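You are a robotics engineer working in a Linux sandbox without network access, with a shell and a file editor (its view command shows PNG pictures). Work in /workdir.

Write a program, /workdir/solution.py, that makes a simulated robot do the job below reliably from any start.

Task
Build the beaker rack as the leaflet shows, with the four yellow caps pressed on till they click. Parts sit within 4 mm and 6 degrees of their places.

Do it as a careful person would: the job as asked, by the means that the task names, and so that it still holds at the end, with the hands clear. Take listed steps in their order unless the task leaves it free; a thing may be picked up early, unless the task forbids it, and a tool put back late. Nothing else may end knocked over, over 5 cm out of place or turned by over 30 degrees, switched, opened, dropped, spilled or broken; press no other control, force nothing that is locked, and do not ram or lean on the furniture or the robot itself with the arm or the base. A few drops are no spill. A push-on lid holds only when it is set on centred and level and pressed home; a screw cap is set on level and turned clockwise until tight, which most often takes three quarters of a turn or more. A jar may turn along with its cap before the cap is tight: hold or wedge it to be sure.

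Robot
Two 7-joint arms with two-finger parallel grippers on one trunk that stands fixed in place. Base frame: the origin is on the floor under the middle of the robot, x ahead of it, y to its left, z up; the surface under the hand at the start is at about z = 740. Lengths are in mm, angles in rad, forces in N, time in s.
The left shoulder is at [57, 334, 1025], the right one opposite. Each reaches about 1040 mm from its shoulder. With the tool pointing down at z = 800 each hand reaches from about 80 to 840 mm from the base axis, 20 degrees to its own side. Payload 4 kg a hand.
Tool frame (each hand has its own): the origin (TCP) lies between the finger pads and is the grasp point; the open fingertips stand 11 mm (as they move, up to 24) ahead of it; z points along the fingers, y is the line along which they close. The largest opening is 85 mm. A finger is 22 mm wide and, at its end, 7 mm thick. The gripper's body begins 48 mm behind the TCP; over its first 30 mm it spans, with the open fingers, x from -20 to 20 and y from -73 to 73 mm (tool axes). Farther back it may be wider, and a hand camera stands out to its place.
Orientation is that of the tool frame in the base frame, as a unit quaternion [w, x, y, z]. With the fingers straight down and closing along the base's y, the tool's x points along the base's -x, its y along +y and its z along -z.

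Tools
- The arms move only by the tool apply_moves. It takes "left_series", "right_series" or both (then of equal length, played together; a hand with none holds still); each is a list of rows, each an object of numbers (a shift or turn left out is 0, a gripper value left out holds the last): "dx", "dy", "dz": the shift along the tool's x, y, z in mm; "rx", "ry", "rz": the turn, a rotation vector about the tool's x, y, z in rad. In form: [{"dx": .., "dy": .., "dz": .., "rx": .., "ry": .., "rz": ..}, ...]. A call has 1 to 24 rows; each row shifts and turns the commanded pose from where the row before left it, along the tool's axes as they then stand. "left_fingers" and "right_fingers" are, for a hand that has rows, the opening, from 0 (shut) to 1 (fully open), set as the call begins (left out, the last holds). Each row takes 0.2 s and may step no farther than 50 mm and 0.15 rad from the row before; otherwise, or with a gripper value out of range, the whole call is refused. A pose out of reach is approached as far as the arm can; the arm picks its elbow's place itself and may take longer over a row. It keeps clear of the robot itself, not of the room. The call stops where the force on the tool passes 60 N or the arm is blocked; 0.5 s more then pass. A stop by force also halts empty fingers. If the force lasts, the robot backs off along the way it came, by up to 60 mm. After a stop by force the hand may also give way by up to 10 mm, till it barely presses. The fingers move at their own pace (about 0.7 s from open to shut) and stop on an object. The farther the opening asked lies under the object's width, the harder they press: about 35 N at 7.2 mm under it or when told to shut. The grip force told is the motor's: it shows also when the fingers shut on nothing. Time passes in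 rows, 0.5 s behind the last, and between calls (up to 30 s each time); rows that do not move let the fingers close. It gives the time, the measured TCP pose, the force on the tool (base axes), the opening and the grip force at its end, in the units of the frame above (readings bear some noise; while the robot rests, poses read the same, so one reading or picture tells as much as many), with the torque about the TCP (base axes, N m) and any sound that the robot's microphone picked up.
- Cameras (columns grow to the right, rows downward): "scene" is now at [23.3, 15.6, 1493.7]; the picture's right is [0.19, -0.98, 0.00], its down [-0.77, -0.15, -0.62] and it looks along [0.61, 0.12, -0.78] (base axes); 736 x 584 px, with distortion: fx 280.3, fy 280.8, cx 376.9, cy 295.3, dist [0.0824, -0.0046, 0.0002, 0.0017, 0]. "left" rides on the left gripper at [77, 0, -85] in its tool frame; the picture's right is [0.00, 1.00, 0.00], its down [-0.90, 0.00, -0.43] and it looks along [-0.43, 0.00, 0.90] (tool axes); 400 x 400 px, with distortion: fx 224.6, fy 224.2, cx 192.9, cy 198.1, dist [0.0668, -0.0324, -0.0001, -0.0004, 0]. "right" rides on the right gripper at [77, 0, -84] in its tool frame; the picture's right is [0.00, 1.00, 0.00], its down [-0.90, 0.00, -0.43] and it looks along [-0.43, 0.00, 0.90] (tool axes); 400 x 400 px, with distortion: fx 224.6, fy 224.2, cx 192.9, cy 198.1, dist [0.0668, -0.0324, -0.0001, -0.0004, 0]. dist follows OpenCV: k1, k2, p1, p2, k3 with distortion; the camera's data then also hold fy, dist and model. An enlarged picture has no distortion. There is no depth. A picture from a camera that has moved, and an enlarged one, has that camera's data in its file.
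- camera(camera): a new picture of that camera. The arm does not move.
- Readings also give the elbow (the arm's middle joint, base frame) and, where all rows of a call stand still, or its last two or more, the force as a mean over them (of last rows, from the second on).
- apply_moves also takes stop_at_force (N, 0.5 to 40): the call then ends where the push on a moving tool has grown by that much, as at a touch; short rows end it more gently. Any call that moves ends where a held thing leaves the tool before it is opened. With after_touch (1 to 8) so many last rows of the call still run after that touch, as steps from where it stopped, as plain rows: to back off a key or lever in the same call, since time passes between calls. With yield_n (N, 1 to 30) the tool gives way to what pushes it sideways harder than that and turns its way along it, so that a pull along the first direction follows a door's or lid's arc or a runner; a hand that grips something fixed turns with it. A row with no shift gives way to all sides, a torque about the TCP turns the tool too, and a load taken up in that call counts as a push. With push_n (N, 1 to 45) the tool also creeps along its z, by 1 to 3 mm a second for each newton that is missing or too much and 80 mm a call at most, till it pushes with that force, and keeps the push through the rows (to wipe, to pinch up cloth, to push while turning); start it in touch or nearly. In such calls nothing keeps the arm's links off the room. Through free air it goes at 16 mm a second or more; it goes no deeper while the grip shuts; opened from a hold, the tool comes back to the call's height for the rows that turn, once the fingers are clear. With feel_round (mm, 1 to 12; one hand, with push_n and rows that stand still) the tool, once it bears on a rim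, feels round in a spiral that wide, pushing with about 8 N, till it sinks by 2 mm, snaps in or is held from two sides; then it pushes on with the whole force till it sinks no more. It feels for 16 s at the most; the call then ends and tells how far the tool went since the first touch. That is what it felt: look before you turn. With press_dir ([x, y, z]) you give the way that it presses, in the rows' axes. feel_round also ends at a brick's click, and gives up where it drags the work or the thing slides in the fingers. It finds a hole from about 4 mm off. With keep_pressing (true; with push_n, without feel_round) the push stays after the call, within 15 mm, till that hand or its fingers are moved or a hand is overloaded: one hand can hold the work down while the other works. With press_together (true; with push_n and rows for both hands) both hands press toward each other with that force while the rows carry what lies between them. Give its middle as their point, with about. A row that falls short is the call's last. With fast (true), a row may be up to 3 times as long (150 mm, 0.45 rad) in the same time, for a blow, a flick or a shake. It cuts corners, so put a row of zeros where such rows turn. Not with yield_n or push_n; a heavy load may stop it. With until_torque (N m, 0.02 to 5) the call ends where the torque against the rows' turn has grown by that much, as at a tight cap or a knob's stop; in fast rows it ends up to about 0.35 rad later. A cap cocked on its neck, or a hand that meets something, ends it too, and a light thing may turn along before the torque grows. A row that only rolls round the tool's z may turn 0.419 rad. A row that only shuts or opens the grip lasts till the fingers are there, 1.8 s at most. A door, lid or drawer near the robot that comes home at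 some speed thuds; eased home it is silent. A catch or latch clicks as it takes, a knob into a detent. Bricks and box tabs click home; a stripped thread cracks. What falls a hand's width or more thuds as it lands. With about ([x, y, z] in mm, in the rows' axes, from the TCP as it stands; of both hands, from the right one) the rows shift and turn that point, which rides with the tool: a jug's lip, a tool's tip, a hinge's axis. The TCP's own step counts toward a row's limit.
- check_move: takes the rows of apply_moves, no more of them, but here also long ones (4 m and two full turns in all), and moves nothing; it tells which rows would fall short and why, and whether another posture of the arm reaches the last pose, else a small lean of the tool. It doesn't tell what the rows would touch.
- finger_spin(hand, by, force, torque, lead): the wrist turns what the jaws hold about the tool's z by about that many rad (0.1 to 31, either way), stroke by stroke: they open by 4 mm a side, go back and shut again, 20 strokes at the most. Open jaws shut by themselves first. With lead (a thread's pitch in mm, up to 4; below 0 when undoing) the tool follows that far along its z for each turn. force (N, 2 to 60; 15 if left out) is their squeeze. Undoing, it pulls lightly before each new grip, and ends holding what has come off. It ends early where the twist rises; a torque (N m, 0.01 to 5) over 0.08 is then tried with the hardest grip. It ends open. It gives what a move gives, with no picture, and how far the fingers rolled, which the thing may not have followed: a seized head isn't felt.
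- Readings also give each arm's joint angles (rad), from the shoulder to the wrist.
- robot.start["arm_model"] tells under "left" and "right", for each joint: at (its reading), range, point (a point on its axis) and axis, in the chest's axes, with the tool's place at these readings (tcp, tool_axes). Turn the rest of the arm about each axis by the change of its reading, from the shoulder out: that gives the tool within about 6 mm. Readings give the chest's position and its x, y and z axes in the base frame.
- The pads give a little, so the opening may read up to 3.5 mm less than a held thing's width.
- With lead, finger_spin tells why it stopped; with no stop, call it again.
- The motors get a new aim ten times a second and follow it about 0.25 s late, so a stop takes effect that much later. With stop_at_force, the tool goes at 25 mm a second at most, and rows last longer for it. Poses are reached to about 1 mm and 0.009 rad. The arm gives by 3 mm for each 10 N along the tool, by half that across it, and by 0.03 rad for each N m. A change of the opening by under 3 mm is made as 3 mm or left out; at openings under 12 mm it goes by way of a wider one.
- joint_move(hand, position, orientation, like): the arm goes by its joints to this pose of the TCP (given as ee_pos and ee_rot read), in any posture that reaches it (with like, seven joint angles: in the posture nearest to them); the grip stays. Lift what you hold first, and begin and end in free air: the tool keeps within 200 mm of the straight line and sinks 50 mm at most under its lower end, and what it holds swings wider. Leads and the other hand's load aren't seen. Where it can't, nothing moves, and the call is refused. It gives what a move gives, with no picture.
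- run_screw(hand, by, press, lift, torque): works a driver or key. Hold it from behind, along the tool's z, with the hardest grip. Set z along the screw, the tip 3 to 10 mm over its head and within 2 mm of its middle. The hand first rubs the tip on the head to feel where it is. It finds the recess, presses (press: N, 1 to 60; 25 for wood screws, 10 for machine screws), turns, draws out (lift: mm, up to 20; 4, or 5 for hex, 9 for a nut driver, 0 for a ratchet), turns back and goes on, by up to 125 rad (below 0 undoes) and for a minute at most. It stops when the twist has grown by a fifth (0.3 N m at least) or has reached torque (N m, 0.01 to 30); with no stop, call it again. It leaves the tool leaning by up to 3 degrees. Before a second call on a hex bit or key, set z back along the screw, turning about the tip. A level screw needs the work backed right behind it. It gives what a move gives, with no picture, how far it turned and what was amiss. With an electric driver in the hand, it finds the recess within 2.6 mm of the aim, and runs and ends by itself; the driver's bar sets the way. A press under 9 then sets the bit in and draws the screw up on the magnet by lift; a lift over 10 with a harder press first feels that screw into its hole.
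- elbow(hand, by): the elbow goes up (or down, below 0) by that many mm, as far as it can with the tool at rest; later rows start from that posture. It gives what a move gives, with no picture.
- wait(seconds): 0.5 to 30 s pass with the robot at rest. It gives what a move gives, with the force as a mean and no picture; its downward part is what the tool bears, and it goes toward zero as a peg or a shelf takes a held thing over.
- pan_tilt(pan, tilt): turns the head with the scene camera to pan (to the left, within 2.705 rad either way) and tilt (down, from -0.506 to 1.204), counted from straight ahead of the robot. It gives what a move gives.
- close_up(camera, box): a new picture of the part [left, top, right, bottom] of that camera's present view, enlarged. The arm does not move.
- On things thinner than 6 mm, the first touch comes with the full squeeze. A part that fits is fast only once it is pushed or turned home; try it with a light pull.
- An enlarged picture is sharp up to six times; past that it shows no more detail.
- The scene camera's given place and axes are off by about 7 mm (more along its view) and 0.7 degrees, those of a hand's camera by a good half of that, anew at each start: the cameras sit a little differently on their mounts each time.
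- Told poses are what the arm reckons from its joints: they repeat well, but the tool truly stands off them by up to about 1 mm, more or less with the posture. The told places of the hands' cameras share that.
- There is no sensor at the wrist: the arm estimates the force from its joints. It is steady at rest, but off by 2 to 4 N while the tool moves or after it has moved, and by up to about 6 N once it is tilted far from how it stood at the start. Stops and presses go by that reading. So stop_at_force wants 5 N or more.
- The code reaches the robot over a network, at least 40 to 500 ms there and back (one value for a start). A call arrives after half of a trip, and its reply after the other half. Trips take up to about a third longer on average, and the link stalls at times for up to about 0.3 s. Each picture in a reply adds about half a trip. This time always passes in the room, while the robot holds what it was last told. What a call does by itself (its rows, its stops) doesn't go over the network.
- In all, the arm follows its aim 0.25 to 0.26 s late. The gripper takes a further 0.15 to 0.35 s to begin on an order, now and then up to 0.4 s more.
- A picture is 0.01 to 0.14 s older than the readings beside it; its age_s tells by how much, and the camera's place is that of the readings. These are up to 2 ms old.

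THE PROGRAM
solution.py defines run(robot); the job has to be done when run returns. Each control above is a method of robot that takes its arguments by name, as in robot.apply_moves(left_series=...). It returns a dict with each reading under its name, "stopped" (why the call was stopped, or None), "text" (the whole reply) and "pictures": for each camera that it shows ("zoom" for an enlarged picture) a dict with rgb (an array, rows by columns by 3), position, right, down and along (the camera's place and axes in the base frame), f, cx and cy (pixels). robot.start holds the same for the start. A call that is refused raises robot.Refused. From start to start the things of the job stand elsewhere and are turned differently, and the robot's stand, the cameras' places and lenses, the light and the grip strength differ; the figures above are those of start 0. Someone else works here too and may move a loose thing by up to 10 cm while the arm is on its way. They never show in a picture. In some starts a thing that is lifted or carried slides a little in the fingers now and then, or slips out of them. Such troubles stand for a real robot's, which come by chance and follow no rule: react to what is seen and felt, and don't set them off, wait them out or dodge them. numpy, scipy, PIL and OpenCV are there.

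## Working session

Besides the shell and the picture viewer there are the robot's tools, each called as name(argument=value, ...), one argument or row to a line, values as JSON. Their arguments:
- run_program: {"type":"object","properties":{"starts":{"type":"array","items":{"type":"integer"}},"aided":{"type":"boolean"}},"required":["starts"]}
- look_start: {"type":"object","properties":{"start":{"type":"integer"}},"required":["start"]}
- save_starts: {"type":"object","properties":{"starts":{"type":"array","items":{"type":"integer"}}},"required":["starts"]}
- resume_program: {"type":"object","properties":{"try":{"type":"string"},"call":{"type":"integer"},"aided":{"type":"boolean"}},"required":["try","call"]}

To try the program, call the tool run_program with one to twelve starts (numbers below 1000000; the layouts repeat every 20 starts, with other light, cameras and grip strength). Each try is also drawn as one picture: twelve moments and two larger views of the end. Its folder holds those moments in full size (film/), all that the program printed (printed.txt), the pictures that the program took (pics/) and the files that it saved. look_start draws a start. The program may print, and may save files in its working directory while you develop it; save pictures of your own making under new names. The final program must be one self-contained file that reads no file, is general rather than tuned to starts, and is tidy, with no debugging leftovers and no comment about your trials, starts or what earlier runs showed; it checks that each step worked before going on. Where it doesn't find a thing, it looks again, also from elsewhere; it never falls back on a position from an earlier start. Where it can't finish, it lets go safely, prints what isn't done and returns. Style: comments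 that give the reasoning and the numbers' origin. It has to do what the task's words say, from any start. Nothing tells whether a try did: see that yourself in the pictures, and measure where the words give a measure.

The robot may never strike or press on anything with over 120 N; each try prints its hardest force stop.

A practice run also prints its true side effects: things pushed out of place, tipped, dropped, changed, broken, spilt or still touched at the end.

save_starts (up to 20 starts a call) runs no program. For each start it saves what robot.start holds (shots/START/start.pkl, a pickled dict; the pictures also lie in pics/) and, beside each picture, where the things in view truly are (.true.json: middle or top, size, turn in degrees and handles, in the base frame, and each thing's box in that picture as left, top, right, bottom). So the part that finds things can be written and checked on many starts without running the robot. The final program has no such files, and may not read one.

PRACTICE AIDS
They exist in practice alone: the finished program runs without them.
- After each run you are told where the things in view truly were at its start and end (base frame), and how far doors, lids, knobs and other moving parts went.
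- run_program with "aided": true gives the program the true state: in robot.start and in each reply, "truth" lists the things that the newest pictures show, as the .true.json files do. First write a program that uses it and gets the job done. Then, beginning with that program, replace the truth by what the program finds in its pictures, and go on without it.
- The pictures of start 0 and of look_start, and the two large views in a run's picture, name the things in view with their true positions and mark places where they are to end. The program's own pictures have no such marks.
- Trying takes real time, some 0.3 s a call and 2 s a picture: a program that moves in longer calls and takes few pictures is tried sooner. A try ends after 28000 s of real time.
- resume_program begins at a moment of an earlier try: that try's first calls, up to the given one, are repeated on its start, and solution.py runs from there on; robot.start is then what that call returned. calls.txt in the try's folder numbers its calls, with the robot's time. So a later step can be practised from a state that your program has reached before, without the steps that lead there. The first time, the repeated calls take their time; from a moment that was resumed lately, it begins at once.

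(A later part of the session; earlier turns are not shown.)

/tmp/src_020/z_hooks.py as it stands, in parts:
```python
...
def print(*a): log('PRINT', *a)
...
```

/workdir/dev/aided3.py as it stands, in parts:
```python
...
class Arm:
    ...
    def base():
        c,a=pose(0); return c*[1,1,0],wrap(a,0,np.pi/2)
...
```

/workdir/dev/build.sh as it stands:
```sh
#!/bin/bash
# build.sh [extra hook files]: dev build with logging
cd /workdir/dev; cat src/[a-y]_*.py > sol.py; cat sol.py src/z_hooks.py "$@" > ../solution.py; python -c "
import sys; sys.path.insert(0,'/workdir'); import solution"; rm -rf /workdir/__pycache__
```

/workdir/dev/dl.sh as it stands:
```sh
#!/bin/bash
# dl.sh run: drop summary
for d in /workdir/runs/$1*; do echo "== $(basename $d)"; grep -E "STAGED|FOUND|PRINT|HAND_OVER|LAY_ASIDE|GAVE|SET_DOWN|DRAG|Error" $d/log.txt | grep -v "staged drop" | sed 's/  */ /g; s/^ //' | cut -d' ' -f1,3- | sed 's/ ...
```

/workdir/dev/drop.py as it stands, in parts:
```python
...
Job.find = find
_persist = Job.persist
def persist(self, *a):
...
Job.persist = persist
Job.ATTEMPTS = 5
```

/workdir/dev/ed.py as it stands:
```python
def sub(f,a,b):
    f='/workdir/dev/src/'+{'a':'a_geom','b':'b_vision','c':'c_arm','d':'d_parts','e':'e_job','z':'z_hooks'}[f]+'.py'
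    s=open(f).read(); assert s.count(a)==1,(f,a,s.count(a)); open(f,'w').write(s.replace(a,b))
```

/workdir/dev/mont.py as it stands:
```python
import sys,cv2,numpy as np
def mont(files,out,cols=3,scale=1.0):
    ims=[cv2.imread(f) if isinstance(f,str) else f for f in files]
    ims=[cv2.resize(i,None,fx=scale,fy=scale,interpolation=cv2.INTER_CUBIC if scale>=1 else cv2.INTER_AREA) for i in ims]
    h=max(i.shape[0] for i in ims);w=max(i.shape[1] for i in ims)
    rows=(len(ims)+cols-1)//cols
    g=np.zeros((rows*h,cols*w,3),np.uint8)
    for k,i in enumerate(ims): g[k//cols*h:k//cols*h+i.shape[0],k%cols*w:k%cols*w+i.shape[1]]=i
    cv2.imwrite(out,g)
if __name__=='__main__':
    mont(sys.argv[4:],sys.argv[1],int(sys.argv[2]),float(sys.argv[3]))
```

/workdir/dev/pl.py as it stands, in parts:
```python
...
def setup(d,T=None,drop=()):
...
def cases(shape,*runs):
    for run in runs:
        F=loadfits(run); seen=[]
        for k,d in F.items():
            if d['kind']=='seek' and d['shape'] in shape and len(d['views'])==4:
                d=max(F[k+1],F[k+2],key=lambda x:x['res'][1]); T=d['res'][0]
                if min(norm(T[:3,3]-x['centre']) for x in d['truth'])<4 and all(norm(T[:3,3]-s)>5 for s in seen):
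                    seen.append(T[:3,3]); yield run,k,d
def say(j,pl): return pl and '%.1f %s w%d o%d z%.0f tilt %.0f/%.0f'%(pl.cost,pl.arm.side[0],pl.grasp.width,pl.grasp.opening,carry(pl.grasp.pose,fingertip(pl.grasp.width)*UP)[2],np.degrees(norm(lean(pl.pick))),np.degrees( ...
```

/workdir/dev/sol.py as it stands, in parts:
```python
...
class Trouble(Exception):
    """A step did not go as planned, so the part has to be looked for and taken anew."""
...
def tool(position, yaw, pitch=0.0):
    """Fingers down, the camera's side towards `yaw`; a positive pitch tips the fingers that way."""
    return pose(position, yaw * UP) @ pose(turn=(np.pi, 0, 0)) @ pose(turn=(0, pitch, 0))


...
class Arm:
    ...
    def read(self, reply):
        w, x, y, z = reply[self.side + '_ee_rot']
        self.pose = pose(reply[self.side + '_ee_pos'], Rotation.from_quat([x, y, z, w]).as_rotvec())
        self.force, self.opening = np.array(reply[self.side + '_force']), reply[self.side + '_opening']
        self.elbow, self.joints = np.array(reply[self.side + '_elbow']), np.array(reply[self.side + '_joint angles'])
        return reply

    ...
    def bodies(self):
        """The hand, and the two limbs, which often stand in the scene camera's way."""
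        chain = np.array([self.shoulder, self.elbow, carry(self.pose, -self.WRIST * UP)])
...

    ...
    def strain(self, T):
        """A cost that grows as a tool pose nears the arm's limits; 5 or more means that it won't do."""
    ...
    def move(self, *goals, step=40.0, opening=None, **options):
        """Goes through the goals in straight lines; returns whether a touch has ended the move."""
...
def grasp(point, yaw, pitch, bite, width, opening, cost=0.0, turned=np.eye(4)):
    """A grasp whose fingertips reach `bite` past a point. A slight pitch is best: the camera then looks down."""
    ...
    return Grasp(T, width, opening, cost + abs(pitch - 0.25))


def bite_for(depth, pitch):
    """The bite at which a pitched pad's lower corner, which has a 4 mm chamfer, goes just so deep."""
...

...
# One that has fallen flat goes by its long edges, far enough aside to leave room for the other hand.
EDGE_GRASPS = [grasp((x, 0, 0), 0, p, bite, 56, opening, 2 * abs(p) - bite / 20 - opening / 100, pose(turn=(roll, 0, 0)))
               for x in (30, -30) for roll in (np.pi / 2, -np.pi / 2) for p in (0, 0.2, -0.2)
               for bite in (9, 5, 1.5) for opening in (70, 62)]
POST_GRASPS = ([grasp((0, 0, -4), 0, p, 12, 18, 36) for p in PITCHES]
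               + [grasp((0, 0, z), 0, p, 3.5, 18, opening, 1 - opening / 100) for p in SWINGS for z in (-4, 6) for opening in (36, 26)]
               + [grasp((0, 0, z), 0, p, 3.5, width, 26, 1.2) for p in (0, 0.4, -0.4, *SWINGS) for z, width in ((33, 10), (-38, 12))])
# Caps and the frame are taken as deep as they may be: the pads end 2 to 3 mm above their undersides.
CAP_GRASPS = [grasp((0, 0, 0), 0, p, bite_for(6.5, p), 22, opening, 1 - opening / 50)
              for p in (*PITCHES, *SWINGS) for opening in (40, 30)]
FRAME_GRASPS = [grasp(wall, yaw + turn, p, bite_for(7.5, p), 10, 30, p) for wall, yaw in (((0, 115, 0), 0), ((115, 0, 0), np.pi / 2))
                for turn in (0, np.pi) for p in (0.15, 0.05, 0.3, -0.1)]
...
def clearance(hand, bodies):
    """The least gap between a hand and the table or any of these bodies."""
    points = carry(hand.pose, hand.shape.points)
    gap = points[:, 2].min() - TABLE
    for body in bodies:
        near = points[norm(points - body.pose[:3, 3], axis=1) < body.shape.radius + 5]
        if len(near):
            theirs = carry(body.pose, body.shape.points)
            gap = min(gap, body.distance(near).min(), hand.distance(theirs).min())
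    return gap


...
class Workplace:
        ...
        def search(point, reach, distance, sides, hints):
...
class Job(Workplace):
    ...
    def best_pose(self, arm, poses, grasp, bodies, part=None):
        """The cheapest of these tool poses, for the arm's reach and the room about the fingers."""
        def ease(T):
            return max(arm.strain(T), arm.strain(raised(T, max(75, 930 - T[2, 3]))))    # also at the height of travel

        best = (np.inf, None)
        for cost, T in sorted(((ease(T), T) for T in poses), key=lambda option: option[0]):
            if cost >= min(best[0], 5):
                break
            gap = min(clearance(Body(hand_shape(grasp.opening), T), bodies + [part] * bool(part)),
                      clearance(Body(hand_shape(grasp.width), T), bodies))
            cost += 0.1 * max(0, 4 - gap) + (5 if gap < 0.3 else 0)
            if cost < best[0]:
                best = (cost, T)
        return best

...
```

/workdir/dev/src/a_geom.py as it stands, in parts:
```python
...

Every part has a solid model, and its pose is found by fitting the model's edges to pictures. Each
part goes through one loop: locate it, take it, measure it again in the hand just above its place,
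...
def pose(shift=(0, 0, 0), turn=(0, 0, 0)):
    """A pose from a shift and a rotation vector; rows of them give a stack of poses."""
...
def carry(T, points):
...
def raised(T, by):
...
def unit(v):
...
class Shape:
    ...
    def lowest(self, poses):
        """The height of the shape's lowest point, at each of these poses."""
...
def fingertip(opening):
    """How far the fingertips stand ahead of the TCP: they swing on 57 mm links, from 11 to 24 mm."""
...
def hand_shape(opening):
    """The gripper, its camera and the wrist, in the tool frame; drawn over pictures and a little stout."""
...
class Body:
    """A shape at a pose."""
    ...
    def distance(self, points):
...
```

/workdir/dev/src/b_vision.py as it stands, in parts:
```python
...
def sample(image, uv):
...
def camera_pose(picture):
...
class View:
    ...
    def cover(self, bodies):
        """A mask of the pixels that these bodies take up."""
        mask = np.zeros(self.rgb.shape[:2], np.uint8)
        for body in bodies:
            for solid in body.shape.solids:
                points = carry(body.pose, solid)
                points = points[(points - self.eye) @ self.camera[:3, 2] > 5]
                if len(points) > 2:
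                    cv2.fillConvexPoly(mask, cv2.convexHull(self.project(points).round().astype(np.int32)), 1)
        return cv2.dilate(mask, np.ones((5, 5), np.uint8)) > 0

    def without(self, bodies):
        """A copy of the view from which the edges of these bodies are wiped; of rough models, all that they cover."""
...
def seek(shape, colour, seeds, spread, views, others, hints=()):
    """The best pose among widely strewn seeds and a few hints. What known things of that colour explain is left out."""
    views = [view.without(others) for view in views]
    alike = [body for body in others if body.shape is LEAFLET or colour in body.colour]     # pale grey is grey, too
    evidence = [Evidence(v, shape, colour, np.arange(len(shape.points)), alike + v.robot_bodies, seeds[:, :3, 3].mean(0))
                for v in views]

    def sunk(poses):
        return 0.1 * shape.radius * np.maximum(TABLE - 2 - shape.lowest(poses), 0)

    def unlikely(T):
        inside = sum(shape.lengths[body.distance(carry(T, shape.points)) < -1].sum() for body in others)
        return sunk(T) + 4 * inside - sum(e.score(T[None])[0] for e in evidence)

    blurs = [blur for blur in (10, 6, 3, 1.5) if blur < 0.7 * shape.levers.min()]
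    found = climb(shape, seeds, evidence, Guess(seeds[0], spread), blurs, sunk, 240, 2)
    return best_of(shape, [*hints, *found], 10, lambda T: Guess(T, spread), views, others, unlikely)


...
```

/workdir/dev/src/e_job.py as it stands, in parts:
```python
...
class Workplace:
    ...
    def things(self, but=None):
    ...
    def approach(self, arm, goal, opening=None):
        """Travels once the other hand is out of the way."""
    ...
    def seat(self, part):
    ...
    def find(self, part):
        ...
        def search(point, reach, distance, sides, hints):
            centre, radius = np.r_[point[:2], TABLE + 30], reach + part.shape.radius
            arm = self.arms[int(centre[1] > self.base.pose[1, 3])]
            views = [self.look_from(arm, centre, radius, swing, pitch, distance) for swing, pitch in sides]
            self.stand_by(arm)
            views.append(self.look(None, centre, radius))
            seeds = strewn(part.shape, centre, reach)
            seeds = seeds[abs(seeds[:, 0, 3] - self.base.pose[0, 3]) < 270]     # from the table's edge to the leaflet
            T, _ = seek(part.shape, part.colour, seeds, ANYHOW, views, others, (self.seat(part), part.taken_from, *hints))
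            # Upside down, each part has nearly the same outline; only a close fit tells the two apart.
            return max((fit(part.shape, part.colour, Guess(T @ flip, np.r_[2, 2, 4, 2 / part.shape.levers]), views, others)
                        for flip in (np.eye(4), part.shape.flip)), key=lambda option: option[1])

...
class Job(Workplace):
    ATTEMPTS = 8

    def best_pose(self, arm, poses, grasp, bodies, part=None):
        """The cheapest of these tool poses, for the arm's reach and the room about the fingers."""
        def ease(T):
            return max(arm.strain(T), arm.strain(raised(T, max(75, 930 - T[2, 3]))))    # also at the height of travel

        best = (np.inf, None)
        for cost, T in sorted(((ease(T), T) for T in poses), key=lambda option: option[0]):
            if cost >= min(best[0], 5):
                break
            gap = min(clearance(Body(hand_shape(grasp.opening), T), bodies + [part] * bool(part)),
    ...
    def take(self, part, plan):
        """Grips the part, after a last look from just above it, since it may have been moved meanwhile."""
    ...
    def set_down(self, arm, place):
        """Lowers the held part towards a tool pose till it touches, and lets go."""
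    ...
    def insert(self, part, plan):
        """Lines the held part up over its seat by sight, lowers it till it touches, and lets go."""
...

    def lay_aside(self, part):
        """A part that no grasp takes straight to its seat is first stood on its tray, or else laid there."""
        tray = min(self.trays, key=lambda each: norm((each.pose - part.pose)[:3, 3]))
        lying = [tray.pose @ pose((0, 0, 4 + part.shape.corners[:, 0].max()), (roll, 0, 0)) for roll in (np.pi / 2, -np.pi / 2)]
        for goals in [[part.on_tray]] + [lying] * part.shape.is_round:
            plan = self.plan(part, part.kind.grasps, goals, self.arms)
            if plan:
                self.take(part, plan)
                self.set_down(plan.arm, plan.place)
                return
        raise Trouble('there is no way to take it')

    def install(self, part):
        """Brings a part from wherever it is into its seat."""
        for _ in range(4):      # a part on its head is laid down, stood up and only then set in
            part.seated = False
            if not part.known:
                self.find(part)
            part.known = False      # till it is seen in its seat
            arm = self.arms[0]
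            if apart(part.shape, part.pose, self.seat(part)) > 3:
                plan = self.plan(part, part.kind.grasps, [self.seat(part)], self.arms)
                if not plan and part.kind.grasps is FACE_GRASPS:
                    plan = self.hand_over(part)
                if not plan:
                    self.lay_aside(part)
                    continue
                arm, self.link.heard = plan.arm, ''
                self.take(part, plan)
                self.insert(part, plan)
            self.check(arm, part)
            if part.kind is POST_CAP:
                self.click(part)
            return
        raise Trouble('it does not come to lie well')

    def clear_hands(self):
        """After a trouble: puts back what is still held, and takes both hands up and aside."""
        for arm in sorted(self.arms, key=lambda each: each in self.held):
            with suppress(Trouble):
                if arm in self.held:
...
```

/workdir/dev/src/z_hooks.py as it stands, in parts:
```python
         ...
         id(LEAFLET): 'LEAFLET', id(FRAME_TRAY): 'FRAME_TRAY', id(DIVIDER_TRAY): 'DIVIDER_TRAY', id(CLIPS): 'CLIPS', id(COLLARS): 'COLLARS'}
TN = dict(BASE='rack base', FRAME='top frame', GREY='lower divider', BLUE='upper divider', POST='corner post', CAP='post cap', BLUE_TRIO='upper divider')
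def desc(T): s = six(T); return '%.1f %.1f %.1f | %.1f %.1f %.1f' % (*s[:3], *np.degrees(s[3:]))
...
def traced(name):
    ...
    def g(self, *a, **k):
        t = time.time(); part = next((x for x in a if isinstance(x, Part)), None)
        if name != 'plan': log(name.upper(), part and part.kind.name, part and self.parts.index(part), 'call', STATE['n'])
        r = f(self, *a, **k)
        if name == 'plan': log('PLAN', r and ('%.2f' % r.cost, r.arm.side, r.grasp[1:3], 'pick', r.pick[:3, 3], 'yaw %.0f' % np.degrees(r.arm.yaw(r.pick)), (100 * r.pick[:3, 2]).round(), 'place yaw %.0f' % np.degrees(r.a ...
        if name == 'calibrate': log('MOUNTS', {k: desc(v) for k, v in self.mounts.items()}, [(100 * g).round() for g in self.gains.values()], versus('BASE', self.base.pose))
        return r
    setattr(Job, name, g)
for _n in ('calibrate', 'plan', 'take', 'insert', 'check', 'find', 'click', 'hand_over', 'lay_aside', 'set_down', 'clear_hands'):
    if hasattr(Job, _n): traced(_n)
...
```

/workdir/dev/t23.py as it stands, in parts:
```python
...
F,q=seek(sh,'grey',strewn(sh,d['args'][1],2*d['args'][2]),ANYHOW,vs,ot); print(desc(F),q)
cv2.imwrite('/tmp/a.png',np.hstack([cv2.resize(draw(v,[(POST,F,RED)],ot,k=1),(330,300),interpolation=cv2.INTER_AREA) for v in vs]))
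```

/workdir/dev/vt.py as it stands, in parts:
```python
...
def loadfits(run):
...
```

```bash
cd /workdir/dev; cat > t26.py <<'E'
from vt import *
ims=[]
for s in range(20):
    st=pickle.load(open('/workdir/shots/%d/start.pkl'%s,'rb')); p=st['pictures']['scene']
    tr=json.load(open(glob.glob('/workdir/shots/%d/pics/*scene.true.json'%s)[0])); tr=tr if isinstance(tr,list) else tr.get('things',tr)
    b=[x for x in tr if x['name']=='rack base'][0]['centre']
    g=np.indices((200,320,1)).reshape(3,200,320).transpose(1,2,0)*-4.0+[b[0]+350,b[1]+640,740]
    C=camera_pose(p); l=(g-C[:3,3])@C[:3,:3]; u=l[...,:2]/l[...,2:]; r2=(u**2).sum(-1,keepdims=True)
    im=sample(p['rgb'],[p['cx'],p['cy']]+p['f']*u*(1+p['dist'][0]*r2+p['dist'][1]*r2**2))[...,::-1].copy()
    for x in (-200,-300): cv2.line(im,(150,(350-x)//4),(170,(350-x)//4),(0,0,255),1)
    cv2.putText(im,'%d x%d'%(s,b[0]),(2,12),0,0.45,(0,0,255),1); ims.append(im)
cv2.imwrite('/tmp/a.png',np.vstack([np.hstack(ims[i:i+4]) for i in range(0,20,4)]))
E
python t26.py
```

```text
(no output)
```

View /tmp/a.png

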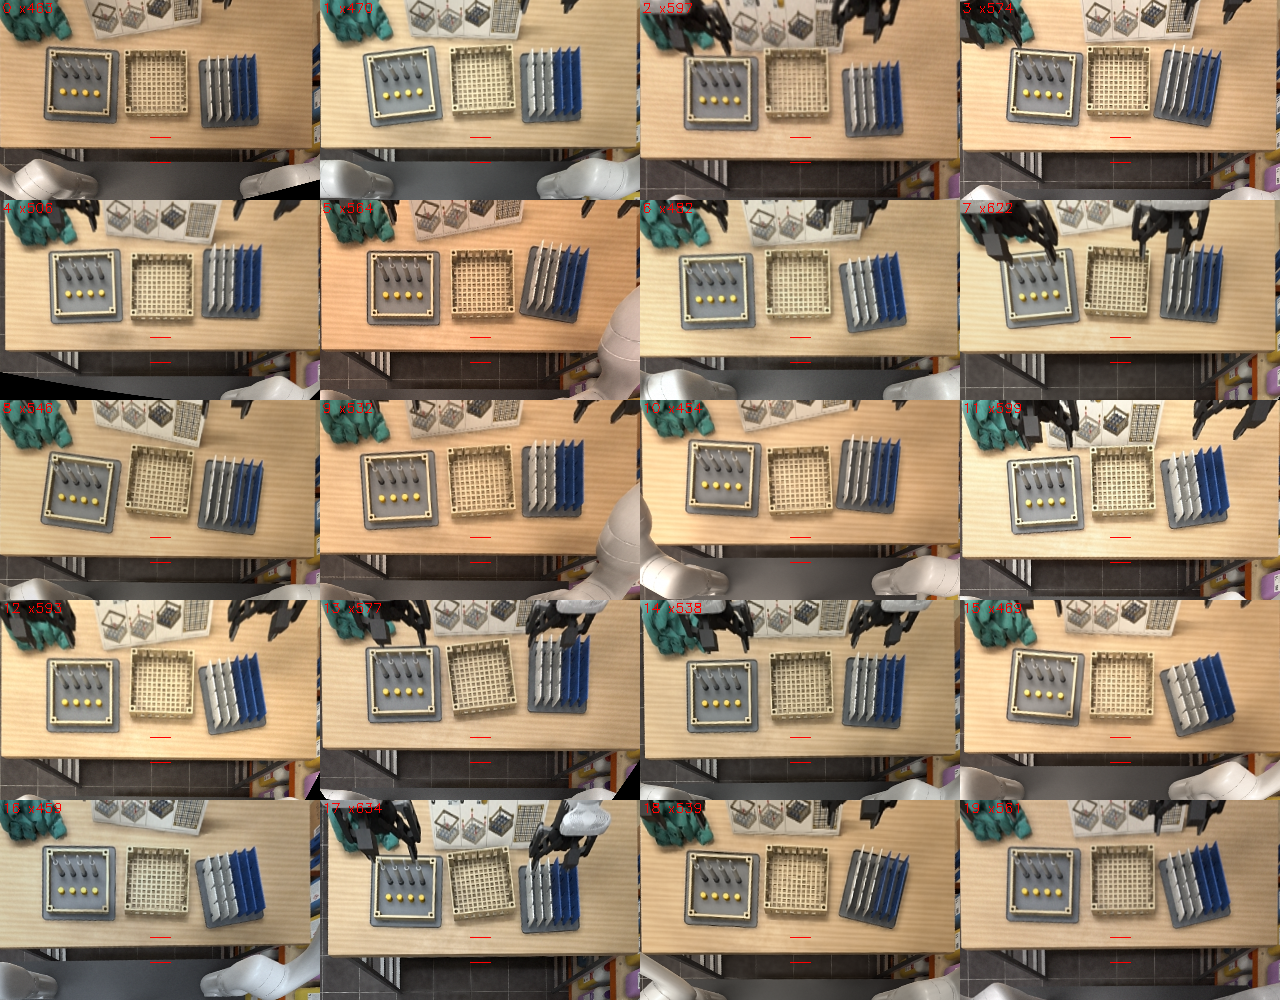

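```bash
cd /workdir/dev; cat > /tmp/e1.py <<'E'
import sys; sys.path.insert(0,'/workdir/dev')
from ed import sub
import re
sub('d',"""               + [grasp((0, 0, z), 0, p, 3.5, 18, opening, 1 - opening / 100) for p in SWINGS for z in (-4, 6) for opening in (36, 26)]
               + [grasp((0, 0, z), 0, p, 3.5, width, 26, 1.2) for p in (0, 0.4, -0.4, *SWINGS) for z, width in ((33, 10), (-38, 12))])
""","""               + [grasp((0, 0, z), 0, p, 3.5, 18, 18 + room, 0.8 - room / 100) for p in SWINGS for z in (-6, 8, -20) for room in (16, 6)]
               + [grasp((0, 0, z), 0, p, 4, width, width + room, 1.4 - room / 100) for p in (0, 0.4, -0.4, *SWINGS)
                  for z, width in ((26, 10), (38, 10), (-39, 12)) for room in (14, 6)])
""")
sub('d',"for p in (*PITCHES, *SWINGS) for opening in (40, 30)]","for p in (*PITCHES, *SWINGS) for opening in (40, 32, 27)]")
sub('d',"for x in (30, -30) for roll","for x in (30, -30, 85, -85) for roll")
sub('d',"2 * abs(p) - bite / 20 - opening / 100, pose","2 * abs(p) + abs(x) / 100 - bite / 20 - opening / 100, pose")
sub('d',"""FRAME_GRASPS = [""","""FINGERTIPS = grasp((0, 0, 0), 0, 0, 0, 0, 0)       # shut, to press on a point
FRAME_GRASPS = [""")
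s=open('src/e_job.py').read()
a=s.index("    def lay_aside(self, part):"); b=s.index("    def install(self, part):")
s=s[:a]+'''    def lay_aside(self, part):
        """Moves a part that no grasp takes straight to its seat to where one does; returns whether it could.

        Posts and caps go to the free strip of table before the base, the others back to their tray.
        """
        goals = [part.on_tray]
        if part.shape.is_round:
            turns = [pose(turn=k * np.pi / 4 * UP) @ pose(turn=(np.pi / 2, 0, 0)) for k in range(8)]
            goals, easy = [], [g for g in part.kind.grasps if g.cost < 1.7]
            for y, turn in product((-70, 70), turns + [np.eye(4)] * (part.kind is POST_CAP)):
                there = copy(part)
                there.pose = self.base.pose @ pose((-180, y, -20 - part.shape.lowest(turn))) @ turn
                if self.plan(there, easy, [self.seat(part)], self.arms):
                    goals.append(there.pose)
        plan = goals and self.plan(part, part.kind.grasps, goals, self.arms)
        if plan:
            self.take(part, plan)
            self.set_down(plan.arm, plan.place)
        return bool(plan)

    def ways_to_drag(self, part):
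        """The shifts by which a part can slide, those that gain the most room first."""
        walls = [Body(body.shape, raised(body.pose, 3 * (body in self.fittings)))      # so that no tray is taken along
                 for body in self.things(but=part) if body not in self.trays]
        points = carry(part.pose, part.shape.points)

        def gaps(shift):
            return np.min([wall.distance(points + shift) for wall in walls], axis=0)

        options, tightest = [], min(gaps(0).min(), 1) - 1.5
        for angle in np.radians(np.arange(0, 360, 15)):
            for length in (5, 10, 15, *range(20, 130, 10)):
                shift = self.base.pose[:3, :2] @ [np.cos(angle), np.sin(angle)] * length
                room = gaps(shift)
                if room.min() < tightest or (points + shift)[:, 0].min() < self.base.pose[0, 3] - self.TABLE_EDGE:
                    break
                options.append((np.minimum(room, 20).mean() - length / 100, shift))
        return [shift for _, shift in sorted(options, key=lambda option: -option[0])]

    def drag(self, part):
        """Draws a part that lies too tight for any grasp into the open, with the shut fingertips pressed on it."""
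        middles = sorted((solid.mean(axis=0) for solid in part.shape.solids), key=norm)[:3]
        columns = [carry(part.pose, middle) + np.arange(60)[:, None] * UP / 2 for middle in middles]
        tops = [column[(part.distance(column) > 0).argmax()] for column in columns]
        for shift, top, arm in product(self.ways_to_drag(part)[:12], tops, self.arms):
            swept = [Body(body.shape, pose(-share * shift) @ body.pose) for body in self.things(but=part) for share in (0, 0.5, 1)]
            poses = [tool(top, yaw, pitch) @ pose(-fingertip(0) * UP) for yaw in np.arange(12) * np.pi / 6 for pitch in (0, 0.5, -0.5)]
            cost, press = self.best_pose(arm, poses, FINGERTIPS, swept)
            if cost < 3:
                self.approach(arm, raised(press, 40), opening=0)
                arm.move(raised(press, -8), step=3, stop_at_force=6)
                press = raised(arm.pose, -2)        # the arm gives by 2 mm under some 7 N
                arm.move(press, pose(shift) @ press, step=4, stop_at_force=20)
                arm.move(raised(arm.aim, 40))
                part.pose = pose(shift) @ part.pose
                return
        raise Trouble('there is no way to take it')

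'''+s[b:]
open('src/e_job.py','w').write(s)
sub('e',"""                    self.lay_aside(part)
                    continue
""","""                    if not self.lay_aside(part):
                        self.drag(part)
                    continue
""")
sub('e',"""    ATTEMPTS = 8
""","""    ATTEMPTS = 8
    TABLE_EDGE = 230.0      # the table reaches at least 250 mm from the base's middle towards the robot

""")
sub('e',"""            # Upside down, each part""","""            views = [view.without(others) for view in views]
            # Upside down, each part""")
sub('z',"'lay_aside', ","'lay_aside', 'drag', ")
sub('z',"if name == 'plan': log(","if name == 'plan' and part in self.parts: log(")
E
python /tmp/e1.py; cat > t25.py <<'E'
from pl import *
def fake(j):
    j.take=lambda p,pl: print('   take',say(j,pl),'->',pl.place[:3,3]-j.base.pose[:3,3]); j.set_down=lambda *a:None
    j.approach=lambda arm,T,opening=None: print('   drag',arm.side,T[:3,3],T[:3,2])
    for a in j.arms: a.move=lambda *g,**k:None
def dry(j,p):
    fake(j); t=time.time()
    for _ in range(2):
        a=j.plan(p,p.kind.grasps,[j.seat(p)],j.arms)
        if a: print('   direct',say(j,a)); break
        if p.kind.grasps is FACE_GRASPS:
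            a=j.plan(p,EDGE_GRASPS,[pose((450,0,890))@pose(turn=(s*np.pi/4,0,0)) for s in (1,-1)],j.arms)
            if a: print('   edge',say(j,a)); break
        if j.lay_aside(p): break
        try: P=p.pose; j.drag(p); print('   by',(p.pose-P)[:3,3])
        except Trouble as e: print('  ',e); break
    print('   %.0fs'%(time.time()-t),flush=True)
if __name__=='__main__':
  for run,k,d in [*cases('POST','021_start21','021_start22','021_start31'),*list(cases('BLUE','019_start13'))[-1:]]:
    j,p=setup(d); print(run[-2:],k,'tilt %.0f'%np.degrees(np.arccos(p.pose[2,2])),end=''); dry(j,p)
E
timeout 570 python t25.py | tr '\n' ' ' | sed 's/s \([0-9][0-9] [0-9]\)/s\n\1/g; s/  */ /g'
```

```text
21 95 tilt 89 take 2.5 l w18 o24 z8 tilt 20/0 -> [-182.95 52.66 9.55] 35s
21 120 tilt 54 direct 1.5 l w10 o24 z34 tilt 49/23 2s
21 138 tilt 90 drag right [525.8 243.92 822.34] [ 0.48 -0. -0.88] by [-9.15 28.57 0. ] take 2.3 l w18 o24 z-6 tilt 5/0 -> [-183.46 67.22 9.55] 68s
21 163 tilt 58 direct 1.4 l w18 o34 z-8 tilt 14/45 4s
22 123 tilt 48 direct 2.2 l w10 o24 z35 tilt 3/45 18s
22 159 tilt 90 drag left [520.83 203.74 817.98] [-0. -0.48 -0.88] by [-89.98 -1.64 0. ] direct 3.4 r w18 o34 z6 tilt 30/60 50s
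31 100 tilt 90 direct 2.8 l w10 o24 z23 tilt 45/45 5s
31 107 tilt 90 direct 2.0 l w18 o34 z6 tilt 46/45 1s
31 171 tilt 91 direct 3.7 l w10 o24 z36 tilt 31/60 11s
13 214 tilt 70 drag right [ 591.55 -185.66 821.12] [ 0. 0.48 -0.88] by [-55.15 -71.12 0. ] drag right [ 536.4 -233.5 821.12] [ 0. -0.48 -0.88] by [-59.53 -7.53 0. ] 9s 
```

```bash
cd /workdir/dev; cat > /tmp/e1.py <<'E'
import sys; sys.path.insert(0,'/workdir/dev')
from ed import sub
sub('d','''    """The least gap between a hand and the table or any of these bodies."""''','''    """The least gap between a hand and the table or any of these bodies; the first overlap ends the search."""''')
sub('d',"""    for body in bodies:
        near =""","""    for body in bodies:
        if gap < 0:
            break
        near =""")
sub('e',"""            gap = min(clearance(Body(hand_shape(grasp.opening), T), bodies + [part] * bool(part)),
                      clearance(Body(hand_shape(grasp.width), T), bodies))
""","""            gap = clearance(Body(hand_shape(grasp.opening), T), bodies + [part] * bool(part))
            if gap > 0:
                gap = min(gap, clearance(Body(hand_shape(grasp.width), T), bodies))
""")
sub('e',"""        walls = [Body(body.shape, raised(body.pose, 3 * (body in self.fittings)))      # so that no tray is taken along
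                 for body in self.things(but=part) if body not in self.trays]
        points = carry(part.pose, part.shape.points)
""","""        # No tray may be taken along: its rim counts as a wall, and it is neared by 20 mm at the most.
        walls = [Body(body.shape, raised(body.pose, 3 * (body in self.fittings)))
                 for body in self.things(but=part) if body not in self.trays]
        points = carry(part.pose, part.shape.points)
        barred = [unit((tray.pose - part.pose)[:3, 3]) * 1 / 20 for tray in self.trays if norm((tray.pose - part.pose)[:3, 3]) > 115]
""")
sub('e',"""                if room.min() < tightest or (points + shift)[:, 0].min() < self.base.pose[0, 3] - self.TABLE_EDGE:
""","""                over_edge = (points + shift)[:, 0].min() < self.base.pose[0, 3] - self.TABLE_EDGE
                if room.min() < tightest or over_edge or any(shift @ way > 20 for way in barred):
""")
sub('e',"""        barred = [unit((tray.pose - part.pose)[:3, 3]) * 1 / 20 for tray in self.trays if norm((tray.pose - part.pose)[:3, 3]) > 115]
""","""        under = [np.r_[part.pose[:2, 3], TABLE + 2]]
        barred = [unit((tray.pose - part.pose)[:3, 3]) for tray in self.trays if 0 < tray.distance(under)[0] < 60]
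""")
E
python /tmp/e1.py; cat > t27.py <<'E'
from t25 import *
for run,k,d in list(cases('BLUE','019_start13'))[-1:]:
    j,p=setup(d); dry(j,p)
F=loadfits('020_start20'); d=[d for d in F.values() if d['shape']=='CAP'][0]
for xy in ((28.5,28.5),(38,20),(86,28.5),(-86,86),(0,132),(-132,0)):
  for turn in ((0,0,0),(np.pi/2,0,0)):
    j,p=setup(d); p.pose=j.base.pose@pose((*xy,(-15 if max(map(abs,xy))<120 else -20)+(11 if turn[0] else 8.5)),turn); print('cap',xy,turn[0]>0,end=''); dry(j,p)
E
timeout 570 python t27.py | tr '\n' ' ' | sed 's/cap/\ncap/g; s/  */ /g'
```

```text
 drag right [ 591.55 -185.66 821.12] [ 0. 0.48 -0.88] by [ -2.71 -19.82 0. ] drag right [ 588.84 -193.84 824.1 ] [ 0. -0. -1.] by [ 2.51 -19.84 0. ] 1s 
cap (28.5, 28.5) False drag right [491.34 80.31 826.78] [ 0. -0. -1.] by [4.3 2.56 0. ] drag right [495.64 82.86 826.78] [ 0. -0. -1.] by [-4.3 -2.56 0. ] 32s 
cap (28.5, 28.5) True drag right [491.33 81.31 831.28] [ 0. -0. -1.] by [ 4.85 -1.23 0. ] drag right [496.17 80.07 831.28] [ 0. -0. -1.] by [-4.85 1.23 0. ] 18s 
cap (38, 20) False there is no way to take it 29s 
cap (38, 20) True drag right [500.94 72.93 831.28] [ 0. -0. -1.] by [-7.16 6.98 0. ] drag right [493.77 79.91 831.28] [ 0. -0. -1.] by [-4.85 1.23 0. ] 21s 
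cap (86, 28.5) False drag right [548.83 81.05 826.78] [ 0. -0. -1.] by [-4.36 2.44 0. ] drag right [544.47 83.49 826.78] [ 0. -0. -1.] by [ 4.36 -2.44 0. ] 36s 
cap (86, 28.5) True drag right [548.82 82.05 831.28] [ 0. -0. -1.] by [-5. -0.06 0. ] drag right [543.82 81.98 831.28] [ 0. -0. -1.] by [4.81 1.36 0. ] 22s 
cap (-86, 86) False there is no way to take it 27s 
cap (-86, 86) True there is no way to take it 24s 
cap (0, 132) False direct 0.5 l w22 o40 z-5 tilt 14/14 1s 
cap (0, 132) True drag left [461.49 196.07 823.31] [-0. -0.48 -0.88] by [-38.77 9.85 0. ] drag right [422.72 194.28 826.28] [ 0. -0. -1.] by [-119.99 -1.55 0. ] 20s 
cap (-132, 0) False direct 0.5 l w22 o40 z-5 tilt 14/14 2s 
cap (-132, 0) True drag right [319.57 50.74 823.31] [ 0.48 -0. -0.88] by [-19.38 4.93 0. ] drag right [301.74 49.84 823.31] [ 0.42 0.24 -0.88] by [-0.06 5. 0. ] 18s 
```

```bash
cd /workdir/dev; python - <<'E'
from ed import sub
sub('d',"""CAP_GRASPS = [grasp((0, 0, 0), 0, p, bite_for(6.5, p), 22, opening, 1 - opening / 50)
              for p in (*PITCHES, *SWINGS) for opening in (40, 32, 27)]""","""CAP_GRASPS = [grasp((0, 0, 0), 0, p, bite, 22, opening, 1 - opening / 50) for opening in (40, 32, 27)
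              for p, bite in [(p, bite_for(6.5, p)) for p in PITCHES] + [(p, 3.5) for p in SWINGS]]""")
E
cat > t28.py <<'E'
from t25 import *
F=loadfits('020_start20'); d=[d for d in F.values() if d['shape']=='CAP'][0]
j,p=setup(d); p.pose=j.base.pose@pose((-151,5,-9),(np.pi/2,0,0))
for g in CAP_GRASPS[9:17]:
  for arm in j.arms:
    P=p.pose@p.symmetries@g.pose; Q=j.seat(p)@p.symmetries@g.pose
    f=lambda P:max((round(float(clearance(Body(hand_shape(g.opening),T),j.things(but=p))),1),round(float(arm.strain(T)),1)) for T in P if arm.strain(T)<5) if min(map(arm.strain,P))<5 else None
    print(np.degrees(six(pose(turn=(np.pi,0,0))@g.pose)[4]).round(),arm.side[0],f(P),f(Q),end=' | ')
  print()
E
python t28.py
```

```text
45.0 r (-2.0, 0.3) (4.8, 0.0) | 45.0 l (-2.0, 0.0) (4.9, 0.1) | 
-45.0 r (-2.0, 0.0) (4.8, 1.7) | -45.0 l (-2.0, 3.0) (4.9, 0.1) | 
60.0 r (-0.5, 2.3) (3.7, 1.2) | 60.0 l (-0.5, 0.0) (3.7, 1.3) | 
-60.0 r (-0.5, 0.4) (3.0, 1.7) | -60.0 l (-0.5, 2.4) (3.7, 1.3) | 
90.0 r (-2.4, 2.2) None | 90.0 l (-2.4, 0.0) None | 
-90.0 r (-2.4, 0.0) None | -90.0 l (-2.4, 1.0) None | 
135.0 r None None | 135.0 l (-2.0, 0.1) None | 
-135.0 r (-2.0, 0.2) None | -135.0 l (-2.0, 0.1) None | 
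```

```bash
cd /workdir/dev; cat > t28.py <<'E'
from t25 import *
F=loadfits('020_start20'); d=[d for d in F.values() if d['shape']=='CAP'][0]
j,p=setup(d)
for xy in ((28.5,28.5),(84,28.5),(-84,28.5),(-80,80)):
  p.pose=j.base.pose@pose((*xy,-6.5))
  for o in (25,28):
    out=[]
    for depth in (-2,2,6):
      g=grasp((0,0,0),0,0,depth,22,o); P=p.pose@p.symmetries@g.pose; B=j.things(but=p)
      c=[min(min(b.distance(carry(T,hand_shape(o).points)).min(),Body(hand_shape(o),T).distance(carry(b.pose,b.shape.points)).min()) for b in B) for T in P]
      out.append('%d: %.1f@%d'%(depth,max(c),15*np.argmax(c)))
    print(xy,o,out)
E
python t28.py
```

```text
(28.5, 28.5) 25 ['-2: -6.3@180', '2: -9.2@315', '6: -11.7@315']
(28.5, 28.5) 28 ['-2: -6.6@150', '2: -9.4@45', '6: -12.1@45']
(84, 28.5) 25 ['-2: -6.3@0', '2: -9.9@0', '6: -13.4@150']
(84, 28.5) 28 ['-2: -6.5@345', '2: -10.3@15', '6: -13.2@0']
(-84, 28.5) 25 ['-2: -6.3@0', '2: -9.9@0', '6: -13.5@0']
(-84, 28.5) 28 ['-2: -6.7@0', '2: -10.3@0', '6: -13.4@0']
(-80, 80) 25 ['-2: -16.5@135', '2: -17.0@330', '6: -15.4@135']
(-80, 80) 28 ['-2: -17.1@135', '2: -17.2@135', '6: -15.4@135']
```

```bash
cd /workdir/dev; python - <<'E'
from ed import sub
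sub('e',"np.minimum(room, 20).mean()","np.minimum(room, 30).mean()")
s=open('drop.py').read()
s=s[:s.index("_persist = Job.persist")]+"Job.ATTEMPTS = 5\n"
open('drop.py','w').write(s)
E
cat > /tmp/cfg.py <<'E'

WHICH=range(6,15); CHANCE=0.6; SEED=1
E
./build.sh /tmp/cfg.py drop.py
```

```text
(no output)
```

run_program(
  starts=[21,22,31],
  aided=true,
)

```text
start 21: the program ran to its end; ended at 1230 s after 516 calls; force stops 0; side effects: none; picture: runs/022_start21/film.png
truly, at the start (base frame, mm): rack base middle [470.0, -66.0, 760.0], turned -87.0 degrees; lower divider middle [450.0, -251.0, 772.0], turned 2.0 degrees; upper divider middle [453.0, -353.0, 772.0], turned 2.0 degrees; lower divider middle [451.0, -285.0, 772.0], turned 2.0 degrees; upper divider middle [455.0, -387.0, 772.0], turned 2.0 degrees; lower divider middle [452.0, -319.0, 772.0], turned 2.0 degrees; upper divider middle [456.0, -421.0, 772.0], turned 2.0 degrees; top frame middle [459.0, 246.0, 754.0], turned -83.0 degrees; corner post middle [486.0, 316.0, 792.0], turned -83.0 degrees; corner post middle [491.0, 272.0, 792.0], turned -83.0 degrees; corner post middle [496.0, 229.0, 792.0], turned -83.0 degrees; corner post middle [501.0, 185.0, 792.0], turned -83.0 degrees; post cap middle [416.0, 308.0, 752.0], turned 97.0 degrees; post cap middle [421.0, 264.0, 752.0], turned 97.0 degrees; post cap middle [426.0, 221.0, 752.0], turned 97.0 degrees; post cap middle [431.0, 177.0, 752.0], turned 97.0 degrees
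truly, at the end (base frame, mm): rack base middle [470.0, -66.0, 760.0], turned -87.0 degrees; lower divider middle [527.0, -63.0, 773.0], turned 93.0 degrees; upper divider middle [468.0, -9.0, 773.0], turned 3.0 degrees; lower divider middle [470.0, -66.0, 773.0], turned 93.0 degrees; upper divider middle [471.0, -66.0, 773.0], turned 3.0 degrees; lower divider middle [414.0, -69.0, 773.0], turned 93.0 degrees; upper divider middle [473.0, -123.0, 773.0], turned 3.0 degrees; top frame middle [458.0, 246.0, 754.0], turned -83.0 degrees; corner post middle [568.0, -96.0, 773.0], turned -99.0 degrees; corner post middle [367.0, -180.0, 808.0], turned -129.0 degrees; corner post middle [573.0, 47.0, 808.0], turned -99.0 degrees; corner post middle [369.0, 60.0, 749.0], turned -78.0 degrees; post cap middle [416.0, 308.0, 752.0], turned 97.0 degrees; post cap middle [421.0, 264.0, 752.0], turned 97.0 degrees; post cap middle [426.0, 221.0, 752.0], turned 97.0 degrees; post cap middle [431.0, 177.0, 752.0], turned 97.0 degrees

start 22: the program ran to its end; ended at 1821 s after 798 calls; force stops 0; side effects: none; picture: runs/022_start22/film.png
truly, at the start (base frame, mm): rack base middle [597.0, 63.0, 760.0], turned -89.0 degrees; lower divider middle [535.0, -150.0, 772.0], turned 3.0 degrees; upper divider middle [541.0, -252.0, 772.0], turned 3.0 degrees; lower divider middle [537.0, -184.0, 772.0], turned 3.0 degrees; upper divider middle [543.0, -286.0, 772.0], turned 3.0 degrees; lower divider middle [539.0, -218.0, 772.0], turned 3.0 degrees; upper divider middle [545.0, -320.0, 772.0], turned 3.0 degrees; top frame middle [570.0, 360.0, 754.0], turned -90.0 degrees; corner post middle [606.0, 426.0, 792.0], turned -90.0 degrees; corner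 post middle [605.0, 382.0, 792.0], turned -90.0 degrees; corner post middle [605.0, 338.0, 792.0], turned -90.0 degrees; corner post middle [605.0, 294.0, 792.0], turned -90.0 degrees; post cap middle [536.0, 426.0, 752.0], turned 90.0 degrees; post cap middle [535.0, 382.0, 752.0], turned 90.0 degrees; post cap middle [535.0, 338.0, 752.0], turned 90.0 degrees; post cap middle [535.0, 294.0, 752.0], turned 90.0 degrees
truly, at the end (base frame, mm): rack base middle [597.0, 63.0, 760.0], turned -89.0 degrees; lower divider middle [654.0, 64.0, 773.0], turned 91.0 degrees; upper divider middle [596.0, 120.0, 773.0], turned 1.0 degrees; lower divider middle [597.0, 63.0, 773.0], turned 91.0 degrees; upper divider middle [597.0, 63.0, 773.0], turned 1.0 degrees; lower divider middle [540.0, 62.0, 773.0], turned 91.0 degrees; upper divider middle [598.0, 6.0, 773.0], turned 1.0 degrees; top frame middle [598.0, 63.0, 835.0], turned -89.0 degrees; corner post middle [707.0, -44.0, 808.0], turned -94.0 degrees; corner post middle [491.0, -47.0, 808.0], turned -130.0 degrees; corner post middle [704.0, 172.0, 808.0], turned -90.0 degrees; corner post middle [488.0, 169.0, 808.0], turned -49.0 degrees; post cap middle [611.0, 222.0, 756.0], turned 107.0 degrees; post cap middle [491.0, -47.0, 854.0], turned 75.0 degrees; post cap middle [705.0, 201.0, 751.0], turned -90.0 degrees; post cap middle [488.0, 169.0, 854.0], turned 68.0 degrees

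start 31: the program ran to its end; ended at 2421 s after 877 calls; force stops 1, the hardest at 60 N; side effects: none; picture: runs/022_start31/film.png
truly, at the start (base frame, mm): rack base middle [599.0, -105.0, 760.0], turned -88.0 degrees; lower divider middle [565.0, -305.0, 772.0], turned 9.0 degrees; upper divider middle [580.0, -406.0, 772.0], turned 9.0 degrees; lower divider middle [570.0, -338.0, 772.0], turned 9.0 degrees; upper divider middle [585.0, -439.0, 772.0], turned 9.0 degrees; lower divider middle [575.0, -372.0, 772.0], turned 9.0 degrees; upper divider middle [590.0, -473.0, 772.0], turned 9.0 degrees; top frame middle [561.0, 195.0, 754.0], turned -86.0 degrees; corner post middle [591.0, 263.0, 792.0], turned -86.0 degrees; corner post middle [594.0, 219.0, 792.0], turned -86.0 degrees; corner post middle [598.0, 175.0, 792.0], turned -86.0 degrees; corner post middle [601.0, 131.0, 792.0], turned -86.0 degrees; post cap middle [522.0, 258.0, 752.0], turned 94.0 degrees; post cap middle [525.0, 214.0, 752.0], turned 94.0 degrees; post cap middle [528.0, 171.0, 752.0], turned 94.0 degrees; post cap middle [531.0, 127.0, 752.0], turned 94.0 degrees
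truly, at the end (base frame, mm): rack base middle [606.0, -111.0, 760.0], turned -88.0 degrees; lower divider middle [663.0, -108.0, 773.0], turned 92.0 degrees; upper divider middle [604.0, -54.0, 773.0], turned 2.0 degrees; lower divider middle [606.0, -110.0, 773.0], turned 92.0 degrees; upper divider middle [606.0, -111.0, 773.0], turned 2.0 degrees; lower divider middle [549.0, -112.0, 773.0], turned 92.0 degrees; upper divider middle [608.0, -168.0, 773.0], turned 2.0 degrees; top frame middle [605.0, -111.0, 835.0], turned -88.0 degrees; corner post middle [717.0, -215.0, 808.0], turned -167.0 degrees; corner post middle [502.0, -223.0, 808.0], turned -122.0 degrees; corner post middle [709.0, 1.0, 808.0], turned -124.0 degrees; corner post middle [494.0, -7.0, 808.0], turned -99.0 degrees; post cap middle [717.0, -215.0, 854.0], turned 73.0 degrees; post cap middle [532.0, -23.0, 753.0], turned 179.0 degrees; post cap middle [672.0, 33.0, 748.0], turned 101.0 degrees; post cap middle [486.0, 20.0, 751.0], turned -177.0 degrees
```

```bash
cd /workdir/dev; ./dl.sh 022 100 | cut -d' ' -f2- | sed 's/ call [0-9]*//; s/STAGED //' | tr '\n' ';' | sed 's/;DROP/\nDROP/g; s/;022/\n022/g' | cut -c1-520
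```

```text
022_start21
DROP 6 17 25 [556.5 -51.4 916. ];FOUND 581.1 -166.6 879.4 ERR [ 14.1 -70.6 106.4] tilt 0.1/61;PRINT post: it was not found;FOUND 581.1 -166.6 879.4 ERR [ 14.1 -70.6 106.4] tilt 0.1/61;PRINT post: it was not found;FOUND 581.1 -166.6 879.4 ERR [ 14.1 -70.6 106.4] tilt 0.1/61;PRINT post: it was not found;FOUND 581.1 -166.6 879.4 ERR [ 14.1 -70.6 106.4] tilt 0.1/61;PRINT post: it was not found
DROP 9 6 11 [414.7 102.6 856.8];FOUND 373.4 61.1 751.3 ERR [-0.6 0.1 2.3] tilt 90.8/90;LAY_ASIDE post 9;DRAG post 9;FOUND 367.9 60.9 748.8 ERR [-1.1 0.9 -0.2] tilt 89.4/90;PRINT post: something is in the way of the fingers;FOUND 368.1 61.1 750.2 ERR [-0.9 1.1 1.2] tilt 89.5/90;PRINT post: something is in the way of the fingers;FOUND 368.0 61.1 749.2 ERR [-1. 1.1 0.2] tilt 89.2/90;PRINT post: out of reach;FOUND 368.0 61.0 749.4 ERR [-1. 1. 0.4] tilt 89.0/90;PRINT post: out of reach;PRINT Not done: post, post, top fr
022_start22
DROP 6 15 25 [671.8 106.5 916.8];FOUND 674.4 80.1 790.6 ERR [ 0.4 0.1 -0.4] tilt 24.5/24
DROP 7 11 24 [548.7 183.7 917.1];FOUND 577.6 161.3 785.7 ERR [ 0.6 0.3 -0.3] tilt 37.7/37
DROP 9 4 10 [562.8 253.2 856.5];FOUND 555.7 257.4 770.0 ERR [-0.3 0.4 0. ] tilt 62.5/62
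DROP 11 11 23 [600.4 235.8 904.4];FOUND 658.1 95.9 885.3 ERR [ 47.1 -126.1 129.3] tilt 0.2/22;PRINT cap: it was not found;FOUND 658.1 95.9 885.3 ERR [ 47.1 -126.1 129.3] tilt 0.2/22;PRINT cap: it was not found;FOUND 658.1 95.9 885.3 ERR [ 47.1 -126.1 129.3] tilt 0.2/22;PRINT cap: it was not found;FOUND 658.1 95.9 885.3 ERR [ 47.1 -126.1 129.3] tilt 0.2/22;PRINT cap: it was not found
DROP 13 10 14 [657.3 216.8 904.3];FOUND 703.7 172.8 885.2 ERR [ -1.3 -28.2 134.2] tilt 0.2/90;PRINT cap: it was not found;FOUND 703.7 172.8 885.2 ERR [ -1.3 -28.2 134.2] tilt 0.2/90;PRINT cap: it was not found;FOUND 703.7 172.8 885.2 ERR [ -1.3 -28.2 134.2] tilt 0.2/90;PRINT cap: it was not found;FOUND 703.7 172.8 885.2 ERR [ -1.3 -28.2 134.2] tilt 0.2/90;PRINT cap: it was not found
DROP 14 2 11 [530.1 295.8 847.5];FOUND 534.8 294.1 752.3 ERR [-0.2 0.1 0.3] tilt 1.0/0;PRINT Not done: cap, cap
022_start31
DROP 6 5 26 [592.6 238.2 914.7];FOUND 561.7 213.2 753.5 ERR [ 0.7 -1.8 0.5] tilt 90.2/90;PRINT post: it is not where it was;FOUND 598.5 167.9 793.1 ERR [ 0.5 -1.1 0.1] tilt 8.7/9
DROP 8 10 16 [685.6 29.1 916.9];FOUND 688.2 28.5 788.6 ERR [ 0.2 -1.5 -0.4] tilt 0.2/0
DROP 11 5 23 [524.4 238.4 902.7];FOUND 530.8 124.3 749.9 ERR [-0.2 -2.7 -2.1] tilt 173.1/0;LAY_ASIDE cap 11;DRAG cap 11;PRINT cap: there is no way to take it;FOUND 575.2 313.3 754.9 ERR [ 0.2 -1.7 -0.1] tilt 89.7/90
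DROP 12 13 21 [503.7 -40.9 904.3];FOUND 497.1 -188.0 885.7 ERR [-213.9 21. 31.7] tilt 0.4/0;PRINT cap: it was not found;FOUND 497.1 -188.0 885.7 ERR [-213.9 21. 31.7] tilt 0.4/0;PRINT cap: it was not found;FOUND 497.1 -188.0 885.7 ERR [-213.9 21. 31.7] tilt 0.4/0;PRINT cap: it was not found;FOUND 497.1 -188.0 885.7 ERR [-213.9 21. 31.7] tilt 0.4/0;PRINT cap: it was not found
DROP 13 10 14 [655.8 49.7 904.2];FOUND 672.4 31.6 749.2 ERR [ 0.4 -1.4 1.2] tilt 0.6/0;PRINT cap: it is not where it was;FOUND 672.3 31.6 749.2 ERR [ 0.3 -1.4 1.2] tilt 0.1/0;PRINT cap: it is not where it was;FOUND 672.5 31.6 749.1 ERR [ 0.5 -1.4 1.1] tilt 0.4/0;PRINT cap: it is not where it was;FOUND 672.3 31.7 749.2 ERR [ 0.3 -1.3 1.2] tilt 0.4/0;PRINT cap: it is not where it was
DROP 14 9 13 [497.4 39. 904.2];FOUND 498.3 20.1 751.7 ERR [ 0.3 -1.9 0.7] tilt 86.6/90;LAY_ASIDE cap 14;DRAG cap 14;FOUND 494.2 19.7 751.3 ERR [ 0.2 -2.3 0.3] tilt 86.2/90;LAY_ASIDE cap 14;DRAG cap 14;FOUND 489.9 18.6 751.6 ERR [-0.1 -1.4 0.6] tilt 85.8/90;LAY_ASIDE cap 14;DRAG cap 14;FOUND 489.8 18.6 751.6 ERR [-0.2 -1.4 0.6] tilt 85.8/90;LAY_ASIDE cap 14;DRAG cap 14;PRINT cap: SR 3 (left hand): the force on the tool passed its limit at 60 N (the readings are;FOUND 489.8 18.4 751.7 ERR [-0.2 -1.6 0.7] tilt 85.7/90
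```

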